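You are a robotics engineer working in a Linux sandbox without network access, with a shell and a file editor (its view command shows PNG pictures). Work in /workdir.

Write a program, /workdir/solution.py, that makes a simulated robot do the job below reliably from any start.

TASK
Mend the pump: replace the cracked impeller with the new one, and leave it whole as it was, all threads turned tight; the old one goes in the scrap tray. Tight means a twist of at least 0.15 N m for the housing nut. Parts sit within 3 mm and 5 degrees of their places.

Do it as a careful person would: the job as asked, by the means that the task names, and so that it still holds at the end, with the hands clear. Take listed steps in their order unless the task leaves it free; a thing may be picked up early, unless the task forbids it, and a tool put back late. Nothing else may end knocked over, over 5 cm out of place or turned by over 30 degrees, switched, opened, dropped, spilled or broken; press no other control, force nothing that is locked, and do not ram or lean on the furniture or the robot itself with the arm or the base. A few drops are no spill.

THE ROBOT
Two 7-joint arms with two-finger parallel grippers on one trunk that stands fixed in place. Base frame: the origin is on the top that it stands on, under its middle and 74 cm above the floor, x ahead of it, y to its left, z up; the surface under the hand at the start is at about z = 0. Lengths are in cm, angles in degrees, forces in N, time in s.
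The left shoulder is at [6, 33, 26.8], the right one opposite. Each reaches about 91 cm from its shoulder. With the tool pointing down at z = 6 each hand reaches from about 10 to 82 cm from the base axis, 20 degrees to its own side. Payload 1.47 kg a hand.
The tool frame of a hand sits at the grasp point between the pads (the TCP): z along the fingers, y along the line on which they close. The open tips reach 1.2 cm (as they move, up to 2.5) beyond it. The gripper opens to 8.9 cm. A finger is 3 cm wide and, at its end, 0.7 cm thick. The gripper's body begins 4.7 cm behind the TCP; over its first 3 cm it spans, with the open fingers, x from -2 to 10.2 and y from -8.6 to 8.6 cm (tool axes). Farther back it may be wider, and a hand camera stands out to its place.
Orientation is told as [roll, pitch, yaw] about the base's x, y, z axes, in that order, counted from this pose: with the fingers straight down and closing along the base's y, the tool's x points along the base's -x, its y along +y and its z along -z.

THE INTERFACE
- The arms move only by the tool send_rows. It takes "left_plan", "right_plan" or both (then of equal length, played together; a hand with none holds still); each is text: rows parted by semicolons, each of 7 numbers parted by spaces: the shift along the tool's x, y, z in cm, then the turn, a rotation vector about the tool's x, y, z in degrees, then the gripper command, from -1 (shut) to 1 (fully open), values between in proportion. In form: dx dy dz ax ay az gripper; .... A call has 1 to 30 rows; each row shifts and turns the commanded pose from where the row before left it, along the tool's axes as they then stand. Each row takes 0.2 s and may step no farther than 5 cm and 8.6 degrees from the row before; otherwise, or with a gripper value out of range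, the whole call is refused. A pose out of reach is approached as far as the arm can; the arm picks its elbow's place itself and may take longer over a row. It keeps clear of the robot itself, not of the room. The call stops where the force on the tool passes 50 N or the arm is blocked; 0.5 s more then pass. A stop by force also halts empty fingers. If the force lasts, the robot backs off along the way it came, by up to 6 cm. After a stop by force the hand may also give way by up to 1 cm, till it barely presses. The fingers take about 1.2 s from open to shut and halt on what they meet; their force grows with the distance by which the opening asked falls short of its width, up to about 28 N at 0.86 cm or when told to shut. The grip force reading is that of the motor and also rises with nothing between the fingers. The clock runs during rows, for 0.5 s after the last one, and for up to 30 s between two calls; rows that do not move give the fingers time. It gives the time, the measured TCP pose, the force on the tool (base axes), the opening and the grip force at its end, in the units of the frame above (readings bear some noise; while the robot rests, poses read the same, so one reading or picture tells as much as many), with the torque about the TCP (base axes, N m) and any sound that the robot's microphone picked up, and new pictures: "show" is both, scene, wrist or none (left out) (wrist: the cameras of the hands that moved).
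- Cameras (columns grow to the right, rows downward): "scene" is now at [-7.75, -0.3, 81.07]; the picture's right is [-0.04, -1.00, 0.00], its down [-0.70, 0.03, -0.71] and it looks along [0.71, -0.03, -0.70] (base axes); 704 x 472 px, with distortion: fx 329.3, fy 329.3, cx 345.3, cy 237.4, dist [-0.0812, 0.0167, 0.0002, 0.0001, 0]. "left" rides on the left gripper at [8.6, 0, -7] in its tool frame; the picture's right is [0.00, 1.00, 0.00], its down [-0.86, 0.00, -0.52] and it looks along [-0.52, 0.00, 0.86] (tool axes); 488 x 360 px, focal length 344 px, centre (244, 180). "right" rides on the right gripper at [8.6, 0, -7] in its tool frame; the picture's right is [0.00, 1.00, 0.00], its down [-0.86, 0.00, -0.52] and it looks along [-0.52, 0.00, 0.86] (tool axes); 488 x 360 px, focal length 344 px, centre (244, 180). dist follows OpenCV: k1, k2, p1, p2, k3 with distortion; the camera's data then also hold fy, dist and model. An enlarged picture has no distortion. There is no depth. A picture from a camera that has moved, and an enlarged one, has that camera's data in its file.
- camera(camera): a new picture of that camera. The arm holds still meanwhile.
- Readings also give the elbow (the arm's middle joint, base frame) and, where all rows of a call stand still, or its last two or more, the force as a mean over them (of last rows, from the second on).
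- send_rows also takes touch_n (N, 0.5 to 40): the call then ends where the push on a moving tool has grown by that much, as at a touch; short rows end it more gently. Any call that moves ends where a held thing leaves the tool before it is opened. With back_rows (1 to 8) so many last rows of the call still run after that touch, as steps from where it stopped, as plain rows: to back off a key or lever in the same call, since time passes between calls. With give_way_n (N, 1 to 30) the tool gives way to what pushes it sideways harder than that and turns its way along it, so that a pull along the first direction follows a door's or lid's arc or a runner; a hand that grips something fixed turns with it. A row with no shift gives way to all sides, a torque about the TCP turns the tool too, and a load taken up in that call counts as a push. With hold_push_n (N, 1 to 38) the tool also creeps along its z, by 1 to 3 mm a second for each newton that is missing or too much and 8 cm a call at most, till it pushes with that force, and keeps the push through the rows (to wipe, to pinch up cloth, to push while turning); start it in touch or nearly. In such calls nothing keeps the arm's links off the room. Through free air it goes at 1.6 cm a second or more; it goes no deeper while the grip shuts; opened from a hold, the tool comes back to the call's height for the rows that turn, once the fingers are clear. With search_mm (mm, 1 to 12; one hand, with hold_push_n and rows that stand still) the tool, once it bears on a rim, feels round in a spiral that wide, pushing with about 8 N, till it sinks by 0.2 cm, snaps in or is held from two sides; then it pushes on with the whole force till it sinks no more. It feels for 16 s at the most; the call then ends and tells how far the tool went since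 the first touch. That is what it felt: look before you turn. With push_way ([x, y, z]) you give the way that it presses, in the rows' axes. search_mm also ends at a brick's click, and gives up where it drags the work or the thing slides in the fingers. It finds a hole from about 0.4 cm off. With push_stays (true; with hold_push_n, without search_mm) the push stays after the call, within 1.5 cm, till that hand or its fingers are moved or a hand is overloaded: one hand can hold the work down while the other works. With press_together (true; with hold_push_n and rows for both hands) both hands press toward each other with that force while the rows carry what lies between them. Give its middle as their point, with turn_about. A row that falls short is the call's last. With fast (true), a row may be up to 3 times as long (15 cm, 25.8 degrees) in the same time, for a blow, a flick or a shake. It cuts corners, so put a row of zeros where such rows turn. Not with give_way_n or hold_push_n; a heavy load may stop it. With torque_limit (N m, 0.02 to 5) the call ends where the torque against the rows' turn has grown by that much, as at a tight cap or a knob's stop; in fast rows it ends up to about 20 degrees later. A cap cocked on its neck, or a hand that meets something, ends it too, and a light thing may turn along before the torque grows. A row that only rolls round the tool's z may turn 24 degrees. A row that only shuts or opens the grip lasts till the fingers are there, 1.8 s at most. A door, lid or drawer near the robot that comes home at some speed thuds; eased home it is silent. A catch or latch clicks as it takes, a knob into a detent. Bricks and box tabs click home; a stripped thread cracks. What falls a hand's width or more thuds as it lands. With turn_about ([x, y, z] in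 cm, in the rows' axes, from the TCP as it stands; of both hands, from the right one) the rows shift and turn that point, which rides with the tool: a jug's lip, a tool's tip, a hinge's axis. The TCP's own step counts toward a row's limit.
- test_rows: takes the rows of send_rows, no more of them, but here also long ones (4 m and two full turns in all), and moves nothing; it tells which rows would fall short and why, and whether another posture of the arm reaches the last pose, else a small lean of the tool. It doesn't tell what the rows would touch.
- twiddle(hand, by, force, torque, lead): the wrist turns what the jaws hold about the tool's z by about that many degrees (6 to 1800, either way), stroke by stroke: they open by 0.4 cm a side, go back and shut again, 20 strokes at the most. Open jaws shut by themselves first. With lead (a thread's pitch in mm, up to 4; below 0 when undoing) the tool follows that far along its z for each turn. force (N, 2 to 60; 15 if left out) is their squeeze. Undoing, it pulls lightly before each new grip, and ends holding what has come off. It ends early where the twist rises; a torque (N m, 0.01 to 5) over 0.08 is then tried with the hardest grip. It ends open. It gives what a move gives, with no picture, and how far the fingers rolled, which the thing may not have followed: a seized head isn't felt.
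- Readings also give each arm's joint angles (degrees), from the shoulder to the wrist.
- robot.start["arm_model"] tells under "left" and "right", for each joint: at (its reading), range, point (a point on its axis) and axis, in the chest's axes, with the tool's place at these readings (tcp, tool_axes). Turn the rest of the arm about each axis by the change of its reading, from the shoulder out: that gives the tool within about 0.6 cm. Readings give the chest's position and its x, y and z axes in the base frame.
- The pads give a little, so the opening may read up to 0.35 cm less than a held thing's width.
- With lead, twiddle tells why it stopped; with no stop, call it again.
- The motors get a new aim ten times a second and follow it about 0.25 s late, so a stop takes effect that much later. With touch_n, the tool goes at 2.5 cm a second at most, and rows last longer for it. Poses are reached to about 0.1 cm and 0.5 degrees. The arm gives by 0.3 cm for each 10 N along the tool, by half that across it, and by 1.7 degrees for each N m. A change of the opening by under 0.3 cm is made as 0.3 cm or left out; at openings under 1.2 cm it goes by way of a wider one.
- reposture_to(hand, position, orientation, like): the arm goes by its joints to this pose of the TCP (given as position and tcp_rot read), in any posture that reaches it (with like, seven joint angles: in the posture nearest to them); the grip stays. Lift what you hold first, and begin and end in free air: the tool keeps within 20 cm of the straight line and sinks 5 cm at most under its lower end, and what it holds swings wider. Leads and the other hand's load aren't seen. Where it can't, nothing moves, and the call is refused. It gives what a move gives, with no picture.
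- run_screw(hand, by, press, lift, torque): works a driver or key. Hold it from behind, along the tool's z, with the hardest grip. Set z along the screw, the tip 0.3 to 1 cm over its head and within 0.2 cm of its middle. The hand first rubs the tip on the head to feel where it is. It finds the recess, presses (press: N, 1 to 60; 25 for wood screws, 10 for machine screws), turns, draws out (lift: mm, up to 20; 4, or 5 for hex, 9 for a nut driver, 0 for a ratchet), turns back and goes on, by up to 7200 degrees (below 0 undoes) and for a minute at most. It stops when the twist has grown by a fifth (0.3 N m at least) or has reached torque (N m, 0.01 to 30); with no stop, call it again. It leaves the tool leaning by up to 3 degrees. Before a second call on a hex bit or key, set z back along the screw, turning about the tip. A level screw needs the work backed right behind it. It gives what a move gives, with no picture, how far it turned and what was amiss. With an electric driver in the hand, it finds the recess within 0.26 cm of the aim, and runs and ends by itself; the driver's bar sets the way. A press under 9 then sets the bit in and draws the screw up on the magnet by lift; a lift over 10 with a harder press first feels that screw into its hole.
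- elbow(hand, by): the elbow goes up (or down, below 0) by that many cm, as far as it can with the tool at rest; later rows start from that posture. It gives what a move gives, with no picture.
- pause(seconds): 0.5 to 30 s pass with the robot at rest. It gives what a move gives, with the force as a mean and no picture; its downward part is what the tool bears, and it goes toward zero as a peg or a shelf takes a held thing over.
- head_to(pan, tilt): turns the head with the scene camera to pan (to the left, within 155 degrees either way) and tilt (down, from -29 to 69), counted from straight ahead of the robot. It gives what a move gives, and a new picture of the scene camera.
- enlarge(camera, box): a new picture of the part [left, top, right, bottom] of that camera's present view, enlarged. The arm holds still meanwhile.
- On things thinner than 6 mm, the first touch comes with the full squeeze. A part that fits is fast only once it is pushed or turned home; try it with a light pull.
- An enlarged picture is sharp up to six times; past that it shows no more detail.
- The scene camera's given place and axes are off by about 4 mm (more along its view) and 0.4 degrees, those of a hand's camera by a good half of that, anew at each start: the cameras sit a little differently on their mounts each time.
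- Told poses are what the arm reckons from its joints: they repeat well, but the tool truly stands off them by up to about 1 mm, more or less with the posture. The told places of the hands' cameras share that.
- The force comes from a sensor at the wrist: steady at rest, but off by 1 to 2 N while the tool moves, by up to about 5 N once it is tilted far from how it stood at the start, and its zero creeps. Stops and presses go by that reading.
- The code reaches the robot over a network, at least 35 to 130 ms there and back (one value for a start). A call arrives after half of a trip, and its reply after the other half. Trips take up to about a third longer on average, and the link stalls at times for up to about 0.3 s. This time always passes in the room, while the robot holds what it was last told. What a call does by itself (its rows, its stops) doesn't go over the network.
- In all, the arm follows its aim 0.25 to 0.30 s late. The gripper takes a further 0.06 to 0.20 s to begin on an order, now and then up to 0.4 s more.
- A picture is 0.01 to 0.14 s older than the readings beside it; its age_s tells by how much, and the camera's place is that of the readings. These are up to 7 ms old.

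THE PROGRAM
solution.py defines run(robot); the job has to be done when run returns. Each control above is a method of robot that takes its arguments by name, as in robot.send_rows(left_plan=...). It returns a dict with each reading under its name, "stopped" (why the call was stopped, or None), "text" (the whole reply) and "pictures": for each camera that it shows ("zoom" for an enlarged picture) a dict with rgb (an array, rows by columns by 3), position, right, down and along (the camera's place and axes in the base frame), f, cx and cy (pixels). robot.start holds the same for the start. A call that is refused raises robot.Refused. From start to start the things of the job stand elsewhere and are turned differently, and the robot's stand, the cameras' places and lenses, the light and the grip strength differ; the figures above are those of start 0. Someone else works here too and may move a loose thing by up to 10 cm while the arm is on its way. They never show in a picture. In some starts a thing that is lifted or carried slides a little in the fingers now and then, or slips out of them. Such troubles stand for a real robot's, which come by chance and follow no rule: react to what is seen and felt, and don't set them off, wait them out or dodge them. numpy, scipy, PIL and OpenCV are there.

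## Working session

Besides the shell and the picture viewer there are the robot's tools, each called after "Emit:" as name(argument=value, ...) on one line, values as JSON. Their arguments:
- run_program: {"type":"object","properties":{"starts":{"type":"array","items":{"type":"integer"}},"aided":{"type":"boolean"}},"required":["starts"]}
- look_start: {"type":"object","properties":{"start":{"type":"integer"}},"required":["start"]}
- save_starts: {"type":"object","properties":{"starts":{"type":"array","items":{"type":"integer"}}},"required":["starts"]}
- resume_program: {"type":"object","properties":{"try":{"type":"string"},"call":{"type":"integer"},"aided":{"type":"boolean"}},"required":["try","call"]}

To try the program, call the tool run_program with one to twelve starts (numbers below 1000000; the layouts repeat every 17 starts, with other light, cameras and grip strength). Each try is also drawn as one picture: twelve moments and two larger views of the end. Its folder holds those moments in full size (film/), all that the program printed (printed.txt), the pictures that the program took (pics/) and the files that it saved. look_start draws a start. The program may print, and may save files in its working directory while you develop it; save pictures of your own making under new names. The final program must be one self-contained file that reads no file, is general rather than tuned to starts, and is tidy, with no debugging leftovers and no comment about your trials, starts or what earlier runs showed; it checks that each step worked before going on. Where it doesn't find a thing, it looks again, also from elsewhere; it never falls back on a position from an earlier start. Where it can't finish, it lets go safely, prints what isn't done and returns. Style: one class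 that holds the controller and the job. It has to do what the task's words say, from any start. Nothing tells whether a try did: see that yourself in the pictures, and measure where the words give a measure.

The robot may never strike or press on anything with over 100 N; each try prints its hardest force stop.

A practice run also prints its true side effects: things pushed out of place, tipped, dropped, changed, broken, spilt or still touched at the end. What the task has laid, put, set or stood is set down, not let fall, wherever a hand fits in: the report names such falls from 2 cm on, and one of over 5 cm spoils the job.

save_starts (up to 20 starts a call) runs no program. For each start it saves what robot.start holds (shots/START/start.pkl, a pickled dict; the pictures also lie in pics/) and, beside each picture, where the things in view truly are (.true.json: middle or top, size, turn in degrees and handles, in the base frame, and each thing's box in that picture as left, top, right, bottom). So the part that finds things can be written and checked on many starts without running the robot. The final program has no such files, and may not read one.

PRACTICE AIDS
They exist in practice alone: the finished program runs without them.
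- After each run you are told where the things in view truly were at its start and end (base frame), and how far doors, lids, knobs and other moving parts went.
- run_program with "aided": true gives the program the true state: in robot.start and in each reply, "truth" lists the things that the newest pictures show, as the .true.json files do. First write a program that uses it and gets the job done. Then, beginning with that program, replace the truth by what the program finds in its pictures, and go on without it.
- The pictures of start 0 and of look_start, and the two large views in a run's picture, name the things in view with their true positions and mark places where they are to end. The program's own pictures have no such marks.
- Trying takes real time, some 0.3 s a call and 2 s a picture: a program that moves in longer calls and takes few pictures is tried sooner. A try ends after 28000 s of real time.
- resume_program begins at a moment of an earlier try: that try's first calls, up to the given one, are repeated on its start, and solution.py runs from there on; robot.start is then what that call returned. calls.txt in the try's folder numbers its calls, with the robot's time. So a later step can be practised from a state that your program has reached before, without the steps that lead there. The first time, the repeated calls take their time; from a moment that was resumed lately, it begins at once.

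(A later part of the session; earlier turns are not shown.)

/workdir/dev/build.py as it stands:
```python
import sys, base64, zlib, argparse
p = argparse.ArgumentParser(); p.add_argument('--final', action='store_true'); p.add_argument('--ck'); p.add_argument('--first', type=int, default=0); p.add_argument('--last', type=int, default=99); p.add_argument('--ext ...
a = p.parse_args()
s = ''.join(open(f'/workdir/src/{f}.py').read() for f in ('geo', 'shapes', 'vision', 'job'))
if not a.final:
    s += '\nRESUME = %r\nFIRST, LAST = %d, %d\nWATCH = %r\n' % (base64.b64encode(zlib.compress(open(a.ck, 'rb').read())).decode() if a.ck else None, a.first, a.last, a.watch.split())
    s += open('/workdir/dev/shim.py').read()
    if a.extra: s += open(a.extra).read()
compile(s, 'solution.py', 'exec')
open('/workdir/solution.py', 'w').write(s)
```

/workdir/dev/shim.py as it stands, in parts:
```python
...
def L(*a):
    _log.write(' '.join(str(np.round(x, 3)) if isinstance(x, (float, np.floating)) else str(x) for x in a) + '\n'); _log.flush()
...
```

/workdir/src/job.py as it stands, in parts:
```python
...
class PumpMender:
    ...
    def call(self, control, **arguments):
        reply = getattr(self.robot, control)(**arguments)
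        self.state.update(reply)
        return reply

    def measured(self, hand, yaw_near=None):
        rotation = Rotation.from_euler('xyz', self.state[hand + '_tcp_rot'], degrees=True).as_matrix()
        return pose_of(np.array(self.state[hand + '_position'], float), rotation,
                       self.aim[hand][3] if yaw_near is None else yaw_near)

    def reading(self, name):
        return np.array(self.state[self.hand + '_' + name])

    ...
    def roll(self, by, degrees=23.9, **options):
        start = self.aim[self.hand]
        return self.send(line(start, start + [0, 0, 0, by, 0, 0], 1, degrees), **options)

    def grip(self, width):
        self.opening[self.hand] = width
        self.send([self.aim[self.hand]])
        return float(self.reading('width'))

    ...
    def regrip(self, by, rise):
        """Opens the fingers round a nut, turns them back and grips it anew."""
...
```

```bash
cd /workdir; L=runs/013_start9/log.txt; grep -v '^> \|goal' $L | cut -c1-330 | sed 's/stopped in row \([0-9]*\) (left hand): the force on the tool changed by as much as was asked.*/TOUCH \1/' | awk 'NR<32 || /foot|grasp|match|off|TOUCH|twid|stopped/ || NR>95'
```

```text
   1 send 449.0 l [30.75, -4.7, 12.11] [-0.2, -0.1, -179.7] F [-0.4, 0.0, -0.7] Tz 0.0 w 4.95 j7 61.4  
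   2 send 450.3 l [30.78, -4.74, 11.93] [-0.2, -0.1, -179.7] F [-0.8, 1.1, 2.9] Tz 0.01 w 4.95 j7 61.7  
    foot 1.82
   3 send 451.5 l [30.8, -4.79, 11.85] [-0.1, 0.0, -179.8] F [-1.4, 0.6, 5.7] Tz 0.01 w 4.95 j7 61.7  
    foot 1.74
   4 send 452.8 l [30.83, -4.79, 11.68] [-0.1, 0.0, -179.8] F [-3.2, 2.3, 9.8] Tz 0.01 w 4.95 j7 61.9  
    foot 1.57
   5 send 454.1 l [30.81, -4.81, 11.52] [-0.2, 0.0, -179.9] F [-4.1, 3.8, 13.1] Tz 0.01 w 4.95 j7 62.2  
    foot 1.41
   6 send 455.4 l [30.8, -4.82, 11.36] [-0.2, 0.0, -179.9] F [-5.1, 5.2, 16.9] Tz 0.0 w 4.95 j7 62.4  
    foot 1.25
   7 send 456.6 l [30.8, -4.83, 11.35] [-0.2, 0.1, -179.8] F [-4.8, 7.2, 21.5] Tz 0.01 w 4.95 j7 62.6  
    foot 1.24
   8 send 457.9 l [30.81, -4.84, 10.85] [-0.2, 0.1, -179.8] F [-3.9, 6.4, 19.0] Tz 0.01 w 4.95 j7 63.1  
    foot 0.74
   9 send 459.2 l [30.83, -4.85, 10.63] [-0.2, 0.1, -179.8] F [-4.6, 6.2, 19.3] Tz 0.01 w 4.95 j7 63.3  
    foot 0.52
   10 send 460.4 l [30.82, -4.85, 10.36] [-0.2, 0.1, -179.8] F [-4.1, 6.4, 19.2] Tz 0.01 w 4.95 j7 63.7  
    foot 0.25
   11 send 461.7 l [30.84, -4.87, 10.13] [-0.1, 0.1, -179.8] F [-4.5, 5.4, 21.5] Tz 0.0 w 4.95 j7 63.6  
    foot 0.02
   12 send 463.0 l [30.85, -4.88, 10.1] [-0.2, 0.2, -179.8] F [-6.6, 8.3, 28.1] Tz 0.01 w 4.95 j7 63.9  
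    foot -0.01
   13 send 464.3 l [30.85, -4.88, 9.93] [-0.2, 0.3, -179.8] F [-6.8, 9.3, 30.2] Tz 0.03 w 4.95 j7 64.3  
    foot -0.18
   14 send 465.6 l [30.93, -4.87, 9.79] [-0.1, 0.1, -179.8] F [-6.1, 15.1, 34.1] Tz 0.02 w 4.95 j7 64.0  
    foot -0.32
   15 send 466.7 l [30.93, -4.88, 9.82] [-0.1, -0.1, -179.8] F [-1.4, 2.8, 2.5] Tz 0.07 w 4.95 j7 63.9  ['stops so far: 1, the hardest at 56 N', 'stopped in row 2 (left hand): the force on the tool passed its limit at 56 N (the readings are from after the stop); the commanded pose is now the measured one']
    foot -0.29
    match 1 new impeller r 0.8 [30.91 -4.87  7.55 -0.15  0.33  0.29] q 0.96 moved [-0.07  0.01  0.34] 0.2s
    grasp [   0.01   -0.01   -2.27 -180.35   -0.23   -0.19]
    foot 0.05
    match 2 pump r 2 [30.92 -4.81  0.9   0.05  0.    0.  ] q 0.90 moved [ 0.08 -0.04  0.  ] 0.2s
    match 3 new impeller r 0.5 [30.9  -4.84  7.5  -0.07  0.    0.  ] q 1.00 moved [-0.02 -0.03  0.  ] 0.2s
    match 4 new impeller r 0.5 [30.89 -4.83  7.51 -0.08  0.16  0.5 ] q 1.00 moved [-0.03 -0.02  0.01] 0.2s
    match 5 housing r 3 [ 27.93 -28.98   0.9   -0.04   0.     0.  ] q 0.96 moved [0.01 0.02 0.  ] 0.2s
    match 6 housing r 1 [ 27.92 -28.96   0.9   -0.15   0.     0.  ] q 0.94 moved [-0.01  0.01  0.  ] 0.2s
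    match 7 pump r 2 [30.9  -4.81  0.9  -0.34  0.    0.  ] q 0.89 moved [-0.02  0.    0.  ] 0.2s
    match 8 housing r 0.8 [29.41 -7.41 15.96 -0.08  0.02  0.24] q 0.95 moved [-0.03 -0.   -0.02] 0.1s
    grasp [  -0.02   -0.02   -5.97 -239.78   -0.32   -0.1 ]
    match 9 housing r 0.8 [30.96 -4.86 11.42 -0.72  0.01 -0.48] q 0.96 moved [ 0.04 -0.01 -0.01] 0.1s
    grasp [  -0.02    0.02   -5.98 -239.92   -0.09    0.05]
    off [-0.02 -0.04 -0.02 -0.38 -0.05  0.02]
   39 send 501.4 l [30.89, -4.86, 13.47] [0.2, -0.1, -120.8] F [-0.3, -0.3, -1.9] Tz 0.0 w 2.15 j7 117.7 {'touch_n': 4} ['stops so far: 1, the hardest at 56 N', "TOUCH 29
    foot -0.012
    match 10 first nut r 3 [43.88 -7.21  0.9   1.47  0.    0.  ] q 0.96 moved [-0.01 -0.01  0.  ] 0.0s
    match 11 first nut r 1 [43.84 -7.22  0.9  -0.04  0.    0.  ] q 0.98 moved [-0.04 -0.01  0.  ] 0.0s
    match 12 pump r 2 [30.9  -4.81  0.9   0.01  0.    0.  ] q 0.95 moved [-0.01 -0.01  0.  ] 0.3s
    match 13 first nut r 0.8 [ 31.06  -7.7   18.93 190.16   1.09   0.19] q 0.99 moved [ 0.    0.02 -0.02] 0.0s
    grasp [ -0.11   0.    -3.15 -82.84  -0.23   1.1 ]
    match 14 first nut r 0.8 [ 35.51  -4.82  13.59 191.26  -0.06  -0.03] q 1.00 moved [-0.01  0.   -0.03] 0.0s
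    grasp [ -0.12  -0.01  -3.18 -81.94  -0.17   1.14]
    off [-0.03  0.03  0.15  0.26 -0.06 -0.04]
   60 send 533.2 l [35.49, -4.91, 14.34] [0.2, -1.2, -86.8] F [1.6, -1.7, -1.7] Tz 0.0 w 2.11 j7 146.9 {'touch_n': 2} ['stops so far: 1, the hardest at 56 N', "TOUCH 14
    foot 0.557
   73 send 562.1 l [35.51, -4.94, 14.22] [0.2, -1.2, -86.7] F [0.1, -0.9, 0.9] Tz 0.01 w 3.17 j7 146.8  ['stops so far: 1, the hardest at 56 N']
   74 send 563.0 l [35.46, -4.84, 14.08] [0.2, -1.1, -86.9] F [-0.1, -0.3, 0.6] Tz 0.0 w 3.17 j7 146.6  ['stops so far: 1, the hardest at 56 N']
   75 send 564.5 l [35.49, -4.84, 14.08] [0.2, -1.2, -86.9] F [0.7, -0.5, 0.4] Tz 0.0 w 2.28 j7 146.6  ['stops so far: 1, the hardest at 56 N']
   76 send 568.5 l [35.5, -4.81, 14.03] [-0.9, -0.7, -16.8] F [0.5, -1.0, 0.1] Tz -0.01 w 2.28 j7 -139.5  ['stops so far: 1, the hardest at 56 N']
   77 send 570.4 l [35.52, -4.86, 14.1] [-0.9, -0.7, -16.8] F [-0.5, -0.3, 0.0] Tz 0.0 w 3.2 j7 -139.4  ['stops so far: 1, the hardest at 56 N']
   78 send 573.7 l [35.57, -4.8, 14.11] [0.3, -1.0, -86.5] F [-0.3, 0.0, 0.4] Tz -0.01 w 3.2 j7 147.1  ['stops so far: 1, the hardest at 56 N']
   79 send 574.5 l [35.5, -4.83, 13.98] [0.4, -1.0, -86.9] F [-0.5, -0.2, 0.3] Tz 0.0 w 3.2 j7 146.9  ['stops so far: 1, the hardest at 56 N']
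   80 send 575.8 l [35.5, -4.84, 13.99] [0.3, -1.0, -86.8] F [-0.8, -0.3, 0.4] Tz 0.02 w 2.21 j7 146.9  ['stops so far: 1, the hardest at 56 N']
   81 send 579.9 l [35.53, -4.84, 13.94] [-0.9, -0.3, -16.7] F [0.7, -1.0, -1.7] Tz -0.01 w 2.11 j7 -139.4  ['stops so far: 1, the hardest at 56 N']
   82 send 581.9 l [35.49, -4.84, 14.01] [-1.0, -0.6, -16.7] F [-0.5, 0.1, 0.1] Tz 0.0 w 3.17 j7 -139.5  ['stops so far: 1, the hardest at 56 N']
   83 send 585.3 l [35.47, -4.84, 14.06] [0.2, -1.1, -86.6] F [-0.2, -0.3, 0.9] Tz -0.01 w 3.17 j7 146.8  ['stops so far: 1, the hardest at 56 N']
   84 send 586.2 l [35.45, -4.85, 13.91] [0.2, -1.1, -86.8] F [-0.4, 0.1, 0.7] Tz 0.0 w 3.17 j7 146.7  ['stops so far: 1, the hardest at 56 N']
   85 send 587.7 l [35.47, -4.85, 13.92] [0.2, -1.1, -86.8] F [-0.2, -0.1, 0.9] Tz 0.01 w 2.28 j7 146.7  ['stops so far: 1, the hardest at 56 N']
   86 twid 637.7 l [35.39, -4.93, 13.7] [-0.5, 0.9, 54.9] F [-0.5, -0.5, 0.5] Tz 0.0 w 3.43 j7 -69.1 {'by': 900, 'lead': 1, 'force': 20, 'torque': 0.25} ['stops so far: 1, the hardest at 56 N', 'fingers rolled: 813.0', 'strokes: 6', 'stopped: the twist at the wrist rose to the torque asked for']
   87 send 638.5 l [35.39, -4.93, 13.7] [-0.5, 0.9, 54.9] F [-0.5, -0.6, 0.5] Tz 0.0 w 3.43 j7 -69.1  ['stops so far: 1, the hardest at 56 N']
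   88 send 639.6 l [35.39, -4.86, 17.71] [-0.6, 1.0, 54.9] F [-0.6, -0.4, 0.5] Tz -0.01 w 3.43 j7 -71.2  ['stops so far: 1, the hardest at 56 N']
```

```bash
cd /workdir; tail -5 runs/013_start9/calls.txt; cat > /tmp/x.py <<'E'
def DRIVE(m):
    m.hand = 'left'; m.aim['left'] = m.measured('left', 273); m.opening['left'] = 0
    m.held = 'first nut'; m.grasp = np.array([0, 0, -3.1, 0, 0, 0])
    for i in range(4):
        y = m.aim['left'][3]
        if not m.roll(-290, 16, torque_limit=.06):
            j = m.reading('joint angles')[6]; L('stop', m.state['text'][-400:], 'aim', m.aim['left']); break
        m.regrip(290, -.08)
    for i in range(14):
        m.roll(-4); L('T', m.reading('wrist_torque'))
    m.regrip(60, 0)
    m.roll(-40, 3, torque_limit=.2); L('T', m.reading('wrist_torque'))
    m.regrip(60, 0)
    m.roll(-40, 8, torque_limit=.2); L('T', m.reading('wrist_torque'))
    m.regrip(0, 0)
    for i in range(8):
        m.roll(5); L('T', m.reading('wrist_torque'))
E
python3 dev/build.py --ck runs/013_start9/ck13.pkl --extra /tmp/x.py
```

```text
332 586.2 s send_rows
333 587.7 s send_rows
334 637.7 s twiddle
335 638.5 s send_rows
336 639.6 s send_rows
```

Emit:
resume_program(try="013_start9", call=333)

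```text
start 9: the program ran to its end; ended at 655 s after 47 calls; force stops 1, the hardest at 56 N; side effects: seapump nut0 is still touched; picture: runs/014_start9/film.png
truly, at the start (base frame, cm): impeller middle [26.0, 14.8, 2.0], turned 132.0 degrees; pump housing middle [32.2, -5.0, 9.9], turned -90.0 degrees; housing nut middle [35.6, -5.0, 11.5], turned -90.0 degrees; housing nut middle [28.7, -1.0, 11.5], turned -90.0 degrees; housing nut middle [28.7, -9.0, 11.5], turned -90.0 degrees; scrap tray top [39.0, 16.5, 1.3], turned -90.0 degrees; water pump leaflet middle [60.0, 21.0, 13.3], turned -92.0 degrees; scrap tray middle [39.0, 16.5, 2.3], turned -90.0 degrees; water pump body middle [31.0, -5.0, 6.4], turned -90.0 degrees; water pump kit board middle [33.0, -5.0, 0.5], turned -90.0 degrees; striped t-shirt middle [61.8, -18.0, 3.9], its own corners (two of the hem, then the upper outer ends) [[69.9, -18.5, 0.6], [62.3, -20.3, 0.5], [60.2, -8.2, 0.5], [67.9, -25.3, 0.7]], the middle of its top edge [52.8, -12.7, 0.5], 17% lying open; white washing basket middle [62.7, -17.0, 4.5], turned -90.0 degrees
truly, at the end (base frame, cm): impeller middle [30.9, -4.9, 8.6], turned 135.0 degrees; pump housing middle [32.1, -4.9, 9.9], turned -90.0 degrees; housing nut middle [35.5, -4.9, 11.5], turned -107.0 degrees; housing nut middle [32.0, -19.0, 1.9], turned -55.0 degrees; housing nut middle [24.0, -18.9, 1.9], turned 0.0 degrees; cracked impeller middle [37.8, 15.5, 2.4], turned -93.0 degrees; scrap tray top [39.0, 16.5, 1.3], turned -90.0 degrees; water pump body middle [30.9, -4.9, 6.4], turned -90.0 degrees; water pump kit board middle [33.0, -5.0, 0.5], turned -90.0 degrees; scrap tray middle [39.0, 16.5, 2.3], turned -90.0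 degrees; striped t-shirt middle [61.8, -18.0, 3.9], its own corners (two of the hem, then the upper outer ends) [[69.9, -18.5, 0.6], [62.3, -20.3, 0.5], [60.2, -8.2, 0.5], [67.9, -25.3, 0.7]], the middle of its top edge [52.8, -12.7, 0.5], 17% lying open; white washing basket middle [62.7, -17.0, 4.5], turned -90.0 degrees; water pump leaflet middle [60.0, 21.0, 13.3], turned -92.0 degrees
end 655.3
```

```bash
cd /workdir; L=runs/014_start9/log.txt; grep -v '^T' $L | sed "s/'stops so far: 1, the hardest at 56 N'//" | cut -c1-400 | awk '/F \[/{ $4=""; $5="";$6="";$7="";$8="";$9=""; print; next} {print}'
```

```text
1 send 594.9       -16.8] F [0.8, -1.1, -1.6] Tz -0.01 w 2.28 j7 -139.3 {'torque_limit': 0.06} []
2 send 596.9       -16.8] F [-0.7, -0.3, 0.6] Tz 0.0 w 3.2 j7 -139.3 []
3 send 600.3       -86.6] F [-0.4, -0.4, 0.4] Tz 0.0 w 3.2 j7 147.1 []
4 send 601.2       -86.6] F [-0.3, -0.4, 0.7] Tz 0.0 w 3.2 j7 147.1 []
5 send 602.7       -86.6] F [-2.0, -0.5, 0.8] Tz 0.02 w 2.21 j7 147.1 []
6 send 608.0       -16.5] F [-0.5, -0.4, 0.7] Tz -0.03 w 2.11 j7 -139.1 {'torque_limit': 0.06} []
7 send 609.3       -16.4] F [-1.1, -1.0, 0.5] Tz -0.01 w 3.17 j7 -139.0 []
8 send 612.5       -86.4] F [-0.7, -0.5, 0.6] Tz -0.01 w 3.17 j7 147.3 []
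9 send 613.4       -86.6] F [-0.6, -0.4, 0.6] Tz 0.0 w 3.17 j7 147.2 []
10 send 614.9       -86.7] F [-1.5, -0.2, 0.8] Tz -0.01 w 2.28 j7 147.1 []
11 send 618.8       139.8] F [-1.2, -0.8, 0.6] Tz -0.02 w 2.28 j7 15.0 {'torque_limit': 0.06} [, 'stopped in row 10 (left hand): the torque grew by the amount asked; the commanded pose is now the measured one']
stop 29.7, -26.0, 92.0, -110.8]
right_elbow: [-12.41, -38.3, 49.6]
left joints allow a turn about the tool's z of: [230.0, -160.0]
chest position: [0.01, 0.0, 26.8]
chest axes: [[1.0, 0.0, 0.0], [0.0, 1.0, 0.0], [0.0, 0.0, 1.0]]
head pan, tilt: [-1.1, 61.8]
stops so far: 1, the hardest at 56 N
stopped in row 10 (left hand): the torque grew by the amount asked; the commanded pose is now the measured one aim [ 35.44  -4.81  13.76 139.8   -0.83  -0.21]
12 send 619.6       136.2] F [-0.5, -0.5, 0.3] Tz 0.02 w 2.28 j7 11.3 []
13 send 620.5       132.1] F [-0.4, -0.5, 0.5] Tz 0.03 w 2.28 j7 7.2 []
14 send 621.4       128.4] F [-0.6, -0.7, 0.7] Tz 0.03 w 2.28 j7 3.5 []
15 send 622.3       124.4] F [-0.9, -0.8, 0.5] Tz 0.03 w 2.28 j7 -0.5 []
16 send 623.3       120.1] F [-0.6, -0.8, 0.5] Tz 0.04 w 2.28 j7 -4.8 []
17 send 624.3       116.0] F [-0.6, -0.3, 0.7] Tz 0.04 w 2.28 j7 -8.8 []
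18 send 625.2       112.3] F [-0.3, -0.6, 0.3] Tz 0.03 w 2.28 j7 -12.5 []
19 send 626.0       108.2] F [-0.1, -0.5, 0.5] Tz 0.03 w 2.28 j7 -16.5 []
20 send 626.9       104.1] F [-0.8, -0.7, 0.4] Tz 0.02 w 2.28 j7 -20.7 []
21 send 627.8       100.2] F [-0.6, -1.4, 0.4] Tz 0.06 w 2.28 j7 -24.4 []
22 send 628.7       96.4] F [-0.1, -0.6, 0.6] Tz 0.03 w 2.28 j7 -28.3 []
23 send 629.5       92.2] F [-0.4, -0.4, 0.9] Tz 0.04 w 2.28 j7 -32.5 []
24 send 630.4       88.1] F [-0.3, -0.1, 0.8] Tz 0.05 w 2.28 j7 -36.4 []
25 send 631.3       84.3] F [0.0, -0.6, 0.5] Tz 0.06 w 2.28 j7 -40.2 []
26 send 632.5       84.3] F [-0.6, -0.6, 0.1] Tz 0.0 w 3.17 j7 -40.2 []
27 send 633.8       144.4] F [-0.2, -1.0, 0.4] Tz 0.0 w 3.17 j7 19.5 []
28 send 634.7       144.1] F [-0.2, -1.0, 0.4] Tz 0.0 w 3.17 j7 19.2 []
29 send 636.2       144.1] F [0.0, -0.3, 0.8] Tz 0.02 w 2.28 j7 19.3 []
30 send 638.2       135.3] F [-0.1, -0.2, 0.6] Tz -0.03 w 2.28 j7 10.3 {'torque_limit': 0.2} [, 'stopped in row 4 (left hand): the torque grew by the amount asked; the commanded pose is now the measured one']
31 send 639.3       135.3] F [-0.7, -0.6, 0.5] Tz 0.01 w 3.17 j7 10.3 []
32 send 640.7       -164.5] F [-0.5, -0.4, 0.4] Tz 0.0 w 3.17 j7 69.9 []
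33 send 641.6       -164.5] F [-0.4, -0.5, 0.5] Tz 0.0 w 3.17 j7 69.9 []
34 send 643.0       -164.5] F [-0.1, -2.1, 0.4] Tz -0.01 w 2.11 j7 69.9 []
35 send 644.1       -169.8] F [-0.8, -1.5, 1.1] Tz -0.08 w 2.11 j7 64.7 {'torque_limit': 0.2} [, 'stopped in row 3 (left hand): the torque grew by the amount asked; the commanded pose is now the measured one']
36 send 645.2       -169.7] F [-0.8, -0.7, 0.5] Tz 0.0 w 3.17 j7 64.8 []
37 send 646.0       -169.7] F [-0.7, -0.8, 0.5] Tz -0.01 w 3.17 j7 64.8 []
38 send 646.9       -169.7] F [-0.8, -0.6, 0.6] Tz -0.01 w 3.17 j7 64.8 []
39 send 648.4       -169.7] F [-0.6, -0.9, 0.7] Tz 0.0 w 2.11 j7 64.9 []
40 send 649.2       -164.9] F [0.1, -1.1, 0.4] Tz -0.06 w 2.11 j7 69.7 []
41 send 650.1       -160.0] F [-0.5, 0.2, 1.1] Tz -0.06 w 2.11 j7 74.7 []
42 send 651.0       -155.0] F [-0.8, -1.0, 0.6] Tz -0.02 w 2.11 j7 79.7 []
43 send 651.8       -149.8] F [-0.7, -1.5, 0.8] Tz -0.03 w 2.11 j7 84.4 []
44 send 652.7       -144.8] F [-0.7, -1.0, 0.4] Tz -0.03 w 2.11 j7 89.4 []
45 send 653.6       -139.8] F [-0.4, -0.7, 0.5] Tz -0.02 w 2.11 j7 94.4 []
46 send 654.4       -134.8] F [-0.1, -0.3, 0.5] Tz -0.03 w 2.11 j7 99.4 []
47 send 655.3       -129.9] F [-0.5, -0.5, 0.5] Tz -0.03 w 2.11 j7 104.4 []
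```

```bash
cd /workdir; cat > /tmp/x.py <<'E'
def DRIVE(m):
    m.hand = 'left'; m.aim['left'] = m.measured('left', 84); m.opening['left'] = 0
    m.held = 'first nut'; m.grasp = np.array([0, 0, -3.1, 0, 0, 0])
    for i in range(16):
        m.roll(-1.5)
    m.call('pause', seconds=2)
    m.regrip(0, 0)
    for i in range(10):
        m.roll(1)
E
python3 dev/build.py --ck runs/013_start9/ck13.pkl --extra /tmp/x.py; sed -n 358p runs/014_start9/calls.txt
```

```text
358 631.3 s send_rows
```

Emit:
resume_program(try="014_start9", call=358)

```text
start 9: the program ran to its end; ended at 661 s after 31 calls; force stops 0; side effects: seapump nut0 is still touched; picture: runs/015_start9/film.png
truly, at the start (base frame, cm): impeller middle [26.0, 14.8, 2.0], turned 132.0 degrees; pump housing middle [32.2, -5.0, 9.9], turned -90.0 degrees; housing nut middle [35.6, -5.0, 11.5], turned -90.0 degrees; housing nut middle [28.7, -1.0, 11.5], turned -90.0 degrees; housing nut middle [28.7, -9.0, 11.5], turned -90.0 degrees; scrap tray top [39.0, 16.5, 1.3], turned -90.0 degrees; water pump leaflet middle [60.0, 21.0, 13.3], turned -92.0 degrees; scrap tray middle [39.0, 16.5, 2.3], turned -90.0 degrees; water pump body middle [31.0, -5.0, 6.4], turned -90.0 degrees; water pump kit board middle [33.0, -5.0, 0.5], turned -90.0 degrees; striped t-shirt middle [61.8, -18.0, 3.9], its own corners (two of the hem, then the upper outer ends) [[69.9, -18.5, 0.6], [62.3, -20.3, 0.5], [60.2, -8.2, 0.5], [67.9, -25.3, 0.7]], the middle of its top edge [52.8, -12.7, 0.5], 17% lying open; white washing basket middle [62.7, -17.0, 4.5], turned -90.0 degrees
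truly, at the end (base frame, cm): pump housing middle [32.1, -4.9, 9.9], turned -90.0 degrees; housing nut middle [35.5, -4.9, 11.5], turned -133.0 degrees; housing nut middle [32.0, -19.0, 1.9], turned -55.0 degrees; housing nut middle [24.0, -18.9, 1.9], turned 0.0 degrees; cracked impeller middle [37.8, 15.5, 2.4], turned -93.0 degrees; scrap tray top [39.0, 16.5, 1.3], turned -90.0 degrees; water pump body middle [30.9, -4.9, 6.4], turned -90.0 degrees; water pump kit board middle [33.0, -5.0, 0.5], turned -90.0 degrees; scrap tray middle [39.0, 16.5, 2.3], turned -90.0 degrees; striped t-shirt middle [61.8, -18.0, 3.9], its own corners (two of the hem, then the upper outer ends) [[69.9, -18.5, 0.6], [62.3, -20.3, 0.5], [60.2, -8.2, 0.5], [67.9, -25.3, 0.7]], the middle of its top edge [52.8, -12.7, 0.5], 17% lying open; white washing basket middle [62.7, -17.0, 4.5], turned -90.0 degrees; water pump leaflet middle [60.0, 21.0, 13.3], turned -92.0 degrees
end 661.1
```

```bash
cd /workdir; L=runs/015_start9/log.txt; grep -v '^T' $L | sed "s/'stops so far: 1, the hardest at 56 N'//" | cut -c1-400 | awk '/F \[/{ $3="";$4=""; $5="";$6="";$7="";$8="";$9="";$11="";$12="";$13="";$14=""; print; next} {print}'
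```

```text
1 send        82.8]     Tz 0.05 w 2.28 j7 -41.8 []
2 send        81.3]     Tz 0.06 w 2.28 j7 -43.1 []
3 send        79.9]     Tz 0.04 w 2.28 j7 -44.4 []
4 send        78.2]     Tz 0.06 w 2.24 j7 -46.1 []
5 send        76.6]     Tz 0.04 w 2.24 j7 -47.7 []
6 send        75.2]     Tz 0.01 w 2.24 j7 -49.1 []
7 send        73.7]     Tz -0.01 w 2.21 j7 -50.4 []
8 send        72.2]     Tz -0.02 w 2.21 j7 -51.9 []
9 send        70.6]     Tz -0.05 w 2.15 j7 -53.4 []
10 send        69.1]     Tz 0.05 w 2.15 j7 -54.9 []
11 send        67.8]     Tz 0.06 w 2.15 j7 -56.4 []
12 send        66.4]     Tz 0.06 w 2.11 j7 -57.8 []
13 send        65.0]     Tz 0.08 w 2.11 j7 -59.2 []
14 send        63.5]     Tz 0.08 w 2.11 j7 -60.7 []
15 send        62.0]     Tz 0.11 w 2.11 j7 -62.2 []
16 send        60.3]     Tz 0.1 w 2.11 j7 -63.7 []
17 paus        -89.7]     Tz -0.01 w 8.88 j7 -110.8 {'seconds': 2} []
18 send        60.2]     Tz 0.0 w 3.17 j7 -63.9 []
19 send        60.2]     Tz 0.0 w 3.17 j7 -63.9 []
20 send        60.2]     Tz 0.0 w 3.17 j7 -63.9 []
21 send        60.2]     Tz 0.0 w 2.11 j7 -63.9 []
22 send        61.2]     Tz -0.04 w 2.11 j7 -62.9 []
23 send        61.8]     Tz -0.03 w 2.11 j7 -62.2 []
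24 send        63.0]     Tz -0.05 w 2.11 j7 -61.0 []
25 send        64.0]     Tz -0.04 w 2.11 j7 -60.0 []
26 send        65.0]     Tz -0.04 w 2.11 j7 -59.0 []
27 send        65.9]     Tz -0.04 w 2.11 j7 -58.0 []
28 send        66.9]     Tz -0.03 w 2.11 j7 -57.0 []
29 send        67.9]     Tz -0.04 w 2.11 j7 -56.1 []
30 send        69.0]     Tz -0.03 w 2.11 j7 -54.9 []
31 send        70.0]     Tz -0.02 w 2.11 j7 -53.9 []
```

```bash
cd /workdir; cat > /tmp/x.py <<'E'
def DRIVE(m):
    m.hand = 'left'; m.aim['left'] = m.measured('left', 84); m.opening['left'] = 0
    m.held = 'first nut'; m.grasp = np.array([0, 0, -3.1, 0, 0, 0])
    for i in range(36):
        m.roll(-3)
        if abs(m.reading('wrist_torque')[2]) > .5: break
    m.regrip(0, 0)
    for i in range(16):
        m.roll(2.5)
E
python3 dev/build.py --ck runs/013_start9/ck13.pkl --extra /tmp/x.py
```

```text
(no output)
```

Emit:
resume_program(try="014_start9", call=358)

```text
start 9: the program ran to its end; ended at 683 s after 56 calls; force stops 0; side effects: seapump nut0 is still touched; picture: runs/016_start9/film.png
truly, at the start (base frame, cm): impeller middle [26.0, 14.8, 2.0], turned 132.0 degrees; pump housing middle [32.2, -5.0, 9.9], turned -90.0 degrees; housing nut middle [35.6, -5.0, 11.5], turned -90.0 degrees; housing nut middle [28.7, -1.0, 11.5], turned -90.0 degrees; housing nut middle [28.7, -9.0, 11.5], turned -90.0 degrees; scrap tray top [39.0, 16.5, 1.3], turned -90.0 degrees; water pump leaflet middle [60.0, 21.0, 13.3], turned -92.0 degrees; scrap tray middle [39.0, 16.5, 2.3], turned -90.0 degrees; water pump body middle [31.0, -5.0, 6.4], turned -90.0 degrees; water pump kit board middle [33.0, -5.0, 0.5], turned -90.0 degrees; striped t-shirt middle [61.8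, -18.0, 3.9], its own corners (two of the hem, then the upper outer ends) [[69.9, -18.5, 0.6], [62.3, -20.3, 0.5], [60.2, -8.2, 0.5], [67.9, -25.3, 0.7]], the middle of its top edge [52.8, -12.7, 0.5], 17% lying open; white washing basket middle [62.7, -17.0, 4.5], turned -90.0 degrees
truly, at the end (base frame, cm): pump housing middle [32.1, -4.9, 9.9], turned -90.0 degrees; housing nut middle [35.5, -4.9, 11.5], turned -144.0 degrees; housing nut middle [32.0, -19.0, 1.9], turned -55.0 degrees; housing nut middle [24.0, -18.9, 1.9], turned 0.0 degrees; cracked impeller middle [37.8, 15.5, 2.4], turned -93.0 degrees; scrap tray top [39.0, 16.5, 1.3], turned -90.0 degrees; water pump body middle [30.9, -4.8, 6.4], turned -90.0 degrees; water pump kit board middle [33.0, -5.0, 0.5], turned -90.0 degrees; scrap tray middle [39.0, 16.5, 2.3], turned -90.0 degrees; striped t-shirt middle [61.8, -18.0, 3.9], its own corners (two of the hem, then the upper outer ends) [[69.9, -18.5, 0.6], [62.3, -20.3, 0.5], [60.2, -8.2, 0.5], [67.9, -25.3, 0.7]], the middle of its top edge [52.8, -12.7, 0.5], 17% lying open; white washing basket middle [62.7, -17.0, 4.5], turned -90.0 degrees; water pump leaflet middle [60.0, 21.0, 13.3], turned -92.0 degrees
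end 683.0
```

```bash
cd /workdir; L=runs/016_start9/log.txt; cut -c1-400 $L | awk '/F \[/{ printf "%s %s/%s %s%s | ", $10,$16,$18,$21,$22} END{print ""}'
```

```text
81.3] 0.07/2.28 ['stopsso | 78.4] 0.06/2.24 ['stopsso | 75.0] 0.02/2.21 ['stopsso | 72.3] -0.05/2.21 ['stopsso | 69.3] 0.05/2.15 ['stopsso | 66.2] 0.08/2.11 ['stopsso | 63.2] 0.08/2.11 ['stopsso | 60.5] 0.13/2.11 ['stopsso | 57.6] 0.14/2.11 ['stopsso | 54.7] 0.16/2.11 ['stopsso | 51.7] 0.16/2.11 ['stopsso | 48.4] 0.17/2.11 ['stopsso | 45.5] 0.18/2.11 ['stopsso | 42.6] 0.18/2.11 ['stopsso | 39.6] 0.17/2.15 ['stopsso | 36.5] 0.18/2.15 ['stopsso | 33.7] 0.24/2.15 ['stopsso | 30.7] 0.21/2.15 ['stopsso | 27.7] 0.22/2.15 ['stopsso | 24.6] 0.21/2.15 ['stopsso | 21.4] 0.27/2.21 ['stopsso | 18.6] 0.21/2.21 ['stopsso | 15.7] 0.21/2.24 ['stopsso | 12.3] 0.18/2.24 ['stopsso | 9.6] 0.18/2.24 ['stopsso | 6.5] 0.18/2.28 ['stopsso | 3.3] 0.2/2.28 ['stopsso | 0.3] 0.19/2.28 ['stopsso | -2.5] 0.17/2.28 ['stopsso | -5.6] 0.14/2.28 ['stopsso | -8.6] 0.14/2.28 ['stopsso | -11.9] -0.01/2.28 ['stopsso | -15.0] 0.06/2.24 ['stopsso | -17.6] 0.04/2.24 ['stopsso | -20.9] -0.03/2.21 ['stopsso | -23.8] -0.07/2.15 ['stopsso | -23.8] 0.0/3.17 ['stopsso | -23.8] 0.0/3.17 ['stopsso | -23.8] 0.01/3.17 ['stopsso | -23.9] -0.05/2.15 ['stopsso | -21.8] -0.12/2.15 ['stopsso | -19.3] -0.13/2.15 ['stopsso | -16.8] -0.15/2.15 ['stopsso | -14.2] -0.17/2.15 ['stopsso | -11.6] -0.16/2.15 ['stopsso | -9.3] -0.24/2.15 ['stopsso | -6.5] -0.15/2.15 ['stopsso | -4.3] -0.2/2.15 ['stopsso | -1.5] -0.16/2.15 ['stopsso | 0.8] -0.1/2.15 ['stopsso | 3.3] -0.08/2.15 ['stopsso | 6.0] -0.1/2.15 ['stopsso | 8.5] -0.05/2.15 ['stopsso | 11.1] -0.05/2.15 ['stopsso | 13.6] -0.05/2.15 ['stopsso | 16.1] -0.08/2.15 ['stopsso | 
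```

```bash
cd /workdir; cat > /tmp/x.py <<'E'
def DRIVE(m):
    m.hand = 'left'; m.aim['left'] = m.measured('left', 84); m.opening['left'] = 0
    m.held = 'first nut'; m.grasp = np.array([0, 0, -3.1, 0, 0, 0])
    def rep(tag=''):
        r = m.call('camera', camera='left')
        y = [t['yaw'] for t in r['truth'] if 'nut' in t['name'] and t['centre'][2] > 8]
        L('R', tag, int(m.aim['left'][3]), y, m.reading('wrist_torque')[2], m.reading('width'))
    def undo():
        m.held = 'first nut'; m.grip(0); rep('undo')
        for i in range(9):
            m.roll(5); rep()
    def tw(**k):
        m.held = None
        roll = m.reading('joint angles')[6]
        r = m.call('twiddle', hand='left', **k)
        m.aim['left'] = m.measured('left', m.aim['left'][3] + m.reading('joint angles')[6] - roll); rep('twiddle %s %s' % (k['torque'], r['fingers rolled']))
    rep()
    for i in range(16):
        m.roll(-5); rep()
    m.regrip(0, 0); undo()
    tw(by=200, lead=1, force=20, torque=.25); tw(by=200, lead=1, force=20, torque=.25); undo()
    tw(by=200, lead=1, force=60, torque=.35); undo()
E
python3 dev/build.py --ck runs/013_start9/ck13.pkl --extra /tmp/x.py
```

```text
(no output)
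```

Emit:
resume_program(try="014_start9", call=358, aided=true)

```text
start 9: the program ran to its end; ended at 725 s after 103 calls; force stops 0; side effects: seapump nut0 is still touched; picture: runs/017_start9/film.png
truly, at the start (base frame, cm): impeller middle [26.0, 14.8, 2.0], turned 132.0 degrees; pump housing middle [32.2, -5.0, 9.9], turned -90.0 degrees; housing nut middle [35.6, -5.0, 11.5], turned -90.0 degrees; housing nut middle [28.7, -1.0, 11.5], turned -90.0 degrees; housing nut middle [28.7, -9.0, 11.5], turned -90.0 degrees; scrap tray top [39.0, 16.5, 1.3], turned -90.0 degrees; water pump leaflet middle [60.0, 21.0, 13.3], turned -92.0 degrees; scrap tray middle [39.0, 16.5, 2.3], turned -90.0 degrees; water pump body middle [31.0, -5.0, 6.4], turned -90.0 degrees; water pump kit board middle [33.0, -5.0, 0.5], turned -90.0 degrees; striped t-shirt middle [61.8, -18.0, 3.9], its own corners (two of the hem, then the upper outer ends) [[69.9, -18.5, 0.6], [62.3, -20.3, 0.5], [60.2, -8.2, 0.5], [67.9, -25.3, 0.7]], the middle of its top edge [52.8, -12.7, 0.5], 17% lying open; white washing basket middle [62.7, -17.0, 4.5], turned -90.0 degrees
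truly, at the end (base frame, cm): pump housing middle [32.1, -4.9, 9.9], turned -90.0 degrees; housing nut middle [35.5, -4.8, 11.5], turned -130.0 degrees; housing nut middle [32.0, -19.0, 1.9], turned -55.0 degrees; housing nut middle [24.0, -18.9, 1.9], turned 0.0 degrees; cracked impeller middle [37.8, 15.5, 2.4], turned -93.0 degrees; scrap tray top [39.0, 16.5, 1.3], turned -90.0 degrees; water pump body middle [30.9, -4.8, 6.4], turned -90.0 degrees; water pump kit board middle [33.0, -5.0, 0.5], turned -90.0 degrees; scrap tray middle [39.0, 16.5, 2.3], turned -90.0 degrees; striped t-shirt middle [61.8, -18.0, 3.9], its own corners (two of the hem, then the upper outer ends) [[69.9, -18.5, 0.6], [62.3, -20.3, 0.5], [60.2, -8.2, 0.5], [67.9, -25.3, 0.7]], the middle of its top edge [52.8, -12.7, 0.5], 17% lying open; white washing basket middle [62.7, -17.0, 4.5], turned -90.0 degrees; water pump leaflet middle [60.0, 21.0, 13.3], turned -92.0 degrees
end 724.7
```

```bash
cd /workdir; L=runs/017_start9/log.txt; grep '^R' $L | cut -c3- | tr '\n' '|'; echo; grep twid $L | grep -v '^R' | cut -c90-400; grep -A12 EXC $L
```

```text
 84 [-134.0] 0.06 2.28| 79 [-134.0] 0.05 2.24| 74 [-134.0] -0.02 2.21| 69 [-135.0] 0.06 2.15| 64 [-140.0] 0.11 2.11| 59 [-144.0] 0.13 2.11| 54 [-148.0] 0.17 2.11| 49 [-152.0] 0.19 2.11| 44 [-157.0] 0.2 2.11| 39 [-162.0] 0.19 2.15| 34 [-166.0] 0.28 2.15| 29 [-170.0] 0.26 2.15| 24 [-174.0] 0.23 2.15| 19 [-176.0] 0.2 2.21| 14 [-177.0] 0.18 2.24| 9 [-178.0] 0.2 2.28| 4 [-179.0] 0.18 2.28|undo 4 [-179.0] 0.0 2.28| 9 [-179.0] -0.05 2.28| 14 [-178.0] -0.02 2.24| 19 [-178.0] 0.04 2.21| 24 [-178.0] -0.07 2.11| 29 [-175.0] -0.18 2.15| 34 [-170.0] -0.16 2.15| 39 [-165.0] -0.17 2.15| 44 [-160.0] -0.22 2.15| 49 [-155.0] -0.08 2.15|twiddle 0.25 1.0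 41 [-162.0] 0.0 3.23|twiddle 0.25 1.0 35 [-166.0] -0.01 3.23|undo 35 [-166.0] 0.02 2.11| 40 [-162.0] -0.14 2.11| 45 [-157.0] -0.09 2.11| 50 [-152.0] -0.04 2.11| 55 [-147.0] -0.08 2.11| 60 [-142.0] -0.07 2.11| 65 [-137.0] -0.03 2.11| 70 [-132.0] -0.03 2.11| 75 [-127.0] -0.02 2.11| 80 [-122.0] -0.02 2.11|twiddle 0.35 60.0 72 [-174.0] -0.01 3.23|undo 72 [-174.0] 0.02 2.11| 77 [-170.0] -0.14 2.11| 82 [-165.0] -0.15 2.11| 87 [-160.0] -0.08 2.11| 92 [-155.0] -0.09 2.11| 97 [-150.0] -0.06 2.11| 102 [-145.0] -0.05 2.11| 107 [-140.0] -0.03 2.11| 112 [-135.0] -0.01 2.11| 117 [-130.0] -0.03 2.11|
.23 j7 -82.5 {'by': 200, 'lead': 1, 'force': 20, 'torque': 0.25} ['stops so far: 1, the hardest at 56 N', 'fingers rolled: 1.0', 'strokes: 2', 'stopped: the twist at the wrist rose to the torque asked for']
 3.23 j7 -87.8 {'by': 200, 'lead': 1, 'force': 20, 'torque': 0.25} ['stops so far: 1, the hardest at 56 N', 'fingers rolled: 1.0', 'strokes: 2', 'stopped: the twist at the wrist rose to the torque asked for']
3.23 j7 -51.6 {'by': 200, 'lead': 1, 'force': 60, 'torque': 0.35} ['stops so far: 1, the hardest at 56 N', 'fingers rolled: 60.0', 'strokes: 2', 'stopped: the twist at the wrist rose to the torque asked for']
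```

```bash
cd /workdir; python3 - <<'E'
s=open('/tmp/x.py').read()
i=s.index("    rep()\n    for i in range(16)")
s=s[:i]+'''    m.roll(-100, 10); rep('own100'); m.regrip(200, 0); m.roll(-200); rep('own200'); m.regrip(200, 0)
    tw(by=200, lead=1, force=60, torque=.5); tw(by=200, lead=1, force=60, torque=1.); undo(); undo()
    m.held = None; m.grip(3.4)
'''
open('/tmp/x1.py','w').write(s)
s=open('/tmp/x.py').read()
s=s[:i].replace("m.measured('left', 84)","m.measured('left', -17)")+'''    undo(); undo()
'''
open('/tmp/x2.py','w').write(s)
E
python3 dev/build.py --ck runs/013_start9/ck13.pkl --extra /tmp/x1.py
```

```text
(no output)
```

Emit:
resume_program(try="014_start9", call=358, aided=true)

```text
start 9: the program ran to its end; ended at 700 s after 57 calls; force stops 0; side effects: none; picture: runs/018_start9/film.png
truly, at the start (base frame, cm): impeller middle [26.0, 14.8, 2.0], turned 132.0 degrees; pump housing middle [32.2, -5.0, 9.9], turned -90.0 degrees; housing nut middle [35.6, -5.0, 11.5], turned -90.0 degrees; housing nut middle [28.7, -1.0, 11.5], turned -90.0 degrees; housing nut middle [28.7, -9.0, 11.5], turned -90.0 degrees; scrap tray top [39.0, 16.5, 1.3], turned -90.0 degrees; water pump leaflet middle [60.0, 21.0, 13.3], turned -92.0 degrees; scrap tray middle [39.0, 16.5, 2.3], turned -90.0 degrees; water pump body middle [31.0, -5.0, 6.4], turned -90.0 degrees; water pump kit board middle [33.0, -5.0, 0.5], turned -90.0 degrees; striped t-shirt middle [61.8, -18.0, 3.9], its own corners (two of the hem, then the upper outer ends) [[69.9, -18.5, 0.6], [62.3, -20.3, 0.5], [60.2, -8.2, 0.5], [67.9, -25.3, 0.7]], the middle of its top edge [52.8, -12.7, 0.5], 17% lying open; white washing basket middle [62.7, -17.0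, 4.5], turned -90.0 degrees
truly, at the end (base frame, cm): pump housing middle [32.1, -4.9, 9.9], turned -90.0 degrees; housing nut middle [35.5, -4.9, 11.5], turned -105.0 degrees; housing nut middle [32.0, -19.0, 1.9], turned -55.0 degrees; housing nut middle [24.0, -18.9, 1.9], turned 0.0 degrees; cracked impeller middle [37.8, 15.5, 2.4], turned -93.0 degrees; scrap tray top [39.0, 16.5, 1.3], turned -90.0 degrees; water pump body middle [30.9, -4.9, 6.4], turned -90.0 degrees; water pump kit board middle [33.0, -5.0, 0.5], turned -90.0 degrees; scrap tray middle [39.0, 16.5, 2.3], turned -90.0 degrees; striped t-shirt middle [61.8, -18.0, 3.9], its own corners (two of the hem, then the upper outer ends) [[69.9, -18.5, 0.6], [62.3, -20.3, 0.5], [60.2, -8.2, 0.5], [67.9, -25.3, 0.7]], the middle of its top edge [52.8, -12.7, 0.5], 17% lying open; white washing basket middle [62.7, -17.0, 4.5], turned -90.0 degrees; water pump leaflet middle [60.0, 21.0, 13.3], turned -92.0 degrees
end 700.3
```

```bash
cd /workdir; L=runs/018_start9/log.txt; grep '^R' $L | cut -c3- | tr '\n' '|'; echo; grep -i 'twid\|sound\|crack' $L | grep -v '^R' | cut -c90-400; grep -A12 EXC $L; python3 dev/build.py --ck runs/013_start9/ck13.pkl --extra /tmp/x2.py
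```

```text
own100 -15 [-171.0] 0.2 2.15|own200 -15 [-175.0] 0.08 2.15|twiddle 0.5 200.0 -15 [177.0] 0.0 3.43|twiddle 1.0 200.0 -35 [172.0] 0.0 3.4|undo -35 [172.0] 0.04 2.21| -30 [173.0] -0.1 2.11| -25 [175.0] -0.14 2.11| -20 [179.0] -0.17 2.15| -15 [-176.0] -0.18 2.15| -10 [-172.0] -0.17 2.15| -5 [-167.0] -0.18 2.15| 0 [-161.0] -0.18 2.15| 4 [-156.0] -0.08 2.15| 9 [-151.0] -0.07 2.15|undo 9 [-151.0] -0.03 2.15| 14 [-146.0] -0.05 2.15| 19 [-141.0] -0.05 2.15| 24 [-136.0] -0.04 2.15| 29 [-131.0] -0.01 2.15| 34 [-126.0] -0.01 2.15| 39 [-121.0] -0.02 2.15| 44 [-116.0] -0.04 2.15| 49 [-110.0] -0.03 2.15| 54 [-106.0] 0.0 2.15|
 3.43 j7 -138.4 {'by': 200, 'lead': 1, 'force': 60, 'torque': 0.5} ['stops so far: 1, the hardest at 56 N', 'fingers rolled: 200.0', 'strokes: 2']
 3.4 j7 -152.9 {'by': 200, 'lead': 1, 'force': 60, 'torque': 1.0} ['stops so far: 1, the hardest at 56 N', 'fingers rolled: 200.0', 'strokes: 2']
```

Emit:
resume_program(try="012_start9", call=24, aided=true)

```text
start 9: the program ran to its end; ended at 73 s after 40 calls; force stops 0; side effects: seapump nut0 is still touched; picture: runs/019_start9/film.png
truly, at the start (base frame, cm): impeller middle [26.0, 14.8, 2.0], turned 132.0 degrees; pump housing middle [32.2, -5.0, 9.9], turned -90.0 degrees; housing nut middle [35.6, -5.0, 11.5], turned -90.0 degrees; housing nut middle [28.7, -1.0, 11.5], turned -90.0 degrees; housing nut middle [28.7, -9.0, 11.5], turned -90.0 degrees; scrap tray top [39.0, 16.5, 1.3], turned -90.0 degrees; water pump leaflet middle [60.0, 21.0, 13.3], turned -92.0 degrees; scrap tray middle [39.0, 16.5, 2.3], turned -90.0 degrees; water pump body middle [31.0, -5.0, 6.4], turned -90.0 degrees; water pump kit board middle [33.0, -5.0, 0.5], turned -90.0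 degrees; striped t-shirt middle [61.8, -18.0, 3.9], its own corners (two of the hem, then the upper outer ends) [[69.9, -18.5, 0.6], [62.3, -20.3, 0.5], [60.2, -8.2, 0.5], [67.9, -25.3, 0.7]], the middle of its top edge [52.8, -12.7, 0.5], 17% lying open; white washing basket middle [62.7, -17.0, 4.5], turned -90.0 degrees
truly, at the end (base frame, cm): impeller middle [26.0, 14.8, 2.0], turned 132.0 degrees; pump housing middle [32.1, -5.0, 9.9], turned -90.0 degrees; housing nut middle [35.6, -5.0, 11.6], turned 4.0 degrees; housing nut middle [28.7, -1.0, 11.5], turned -90.0 degrees; housing nut middle [28.7, -9.0, 11.5], turned -90.0 degrees; scrap tray top [39.0, 16.5, 1.3], turned -90.0 degrees; water pump body middle [31.0, -5.0, 6.4], turned -90.0 degrees; water pump kit board middle [33.0, -5.0, 0.5], turned -90.0 degrees; scrap tray middle [39.0, 16.5, 2.3], turned -90.0 degrees; striped t-shirt middle [61.8, -18.0, 3.9], its own corners (two of the hem, then the upper outer ends) [[69.9, -18.5, 0.6], [62.3, -20.3, 0.5], [60.2, -8.2, 0.5], [67.9, -25.3, 0.7]], the middle of its top edge [52.8, -12.7, 0.5], 17% lying open; white washing basket middle [62.7, -17.0, 4.5], turned -90.0 degrees; water pump leaflet middle [60.0, 21.0, 13.3], turned -92.0 degrees
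end 72.9
```

```bash
cd /workdir; L=runs/019_start9/log.txt; grep '^R' $L | cut -c3- | tr '\n' '|'
```

```text
undo -17 [-90.0, -90.0, -90.0] -0.01 2.21| -12 [-85.0, -90.0, -90.0] -0.09 2.21| -7 [-80.0, -90.0, -90.0] -0.07 2.21| -2 [-71.0, -90.0, -90.0] -0.02 2.15| 2 [-67.0, -90.0, -90.0] -0.02 2.15| 7 [-62.0, -90.0, -90.0] -0.03 2.15| 12 [-57.0, -90.0, -90.0] -0.02 2.15| 17 [-52.0, -90.0, -90.0] 0.0 2.11| 22 [-46.0, -90.0, -90.0] -0.01 2.11| 27 [-41.0, -90.0, -90.0] -0.01 2.11|undo 27 [-41.0, -90.0, -90.0] -0.02 2.11| 32 [-36.0, -90.0, -90.0] -0.02 2.11| 37 [-31.0, -90.0, -90.0] -0.03 2.11| 42 [-26.0, -90.0, -90.0] -0.03 2.11| 47 [-21.0, -90.0, -90.0] -0.01 2.11| 52 [-16.0, -90.0, -90.0] -0.02 2.11| 57 [-11.0, -90.0, -90.0] -0.03 2.11| 62 [-6.0, -90.0, -90.0] 0.0 2.11| 67 [-1.0, -90.0, -90.0] -0.02 2.11| 72 [4.0, -90.0, -90.0] -0.03 2.11|
```

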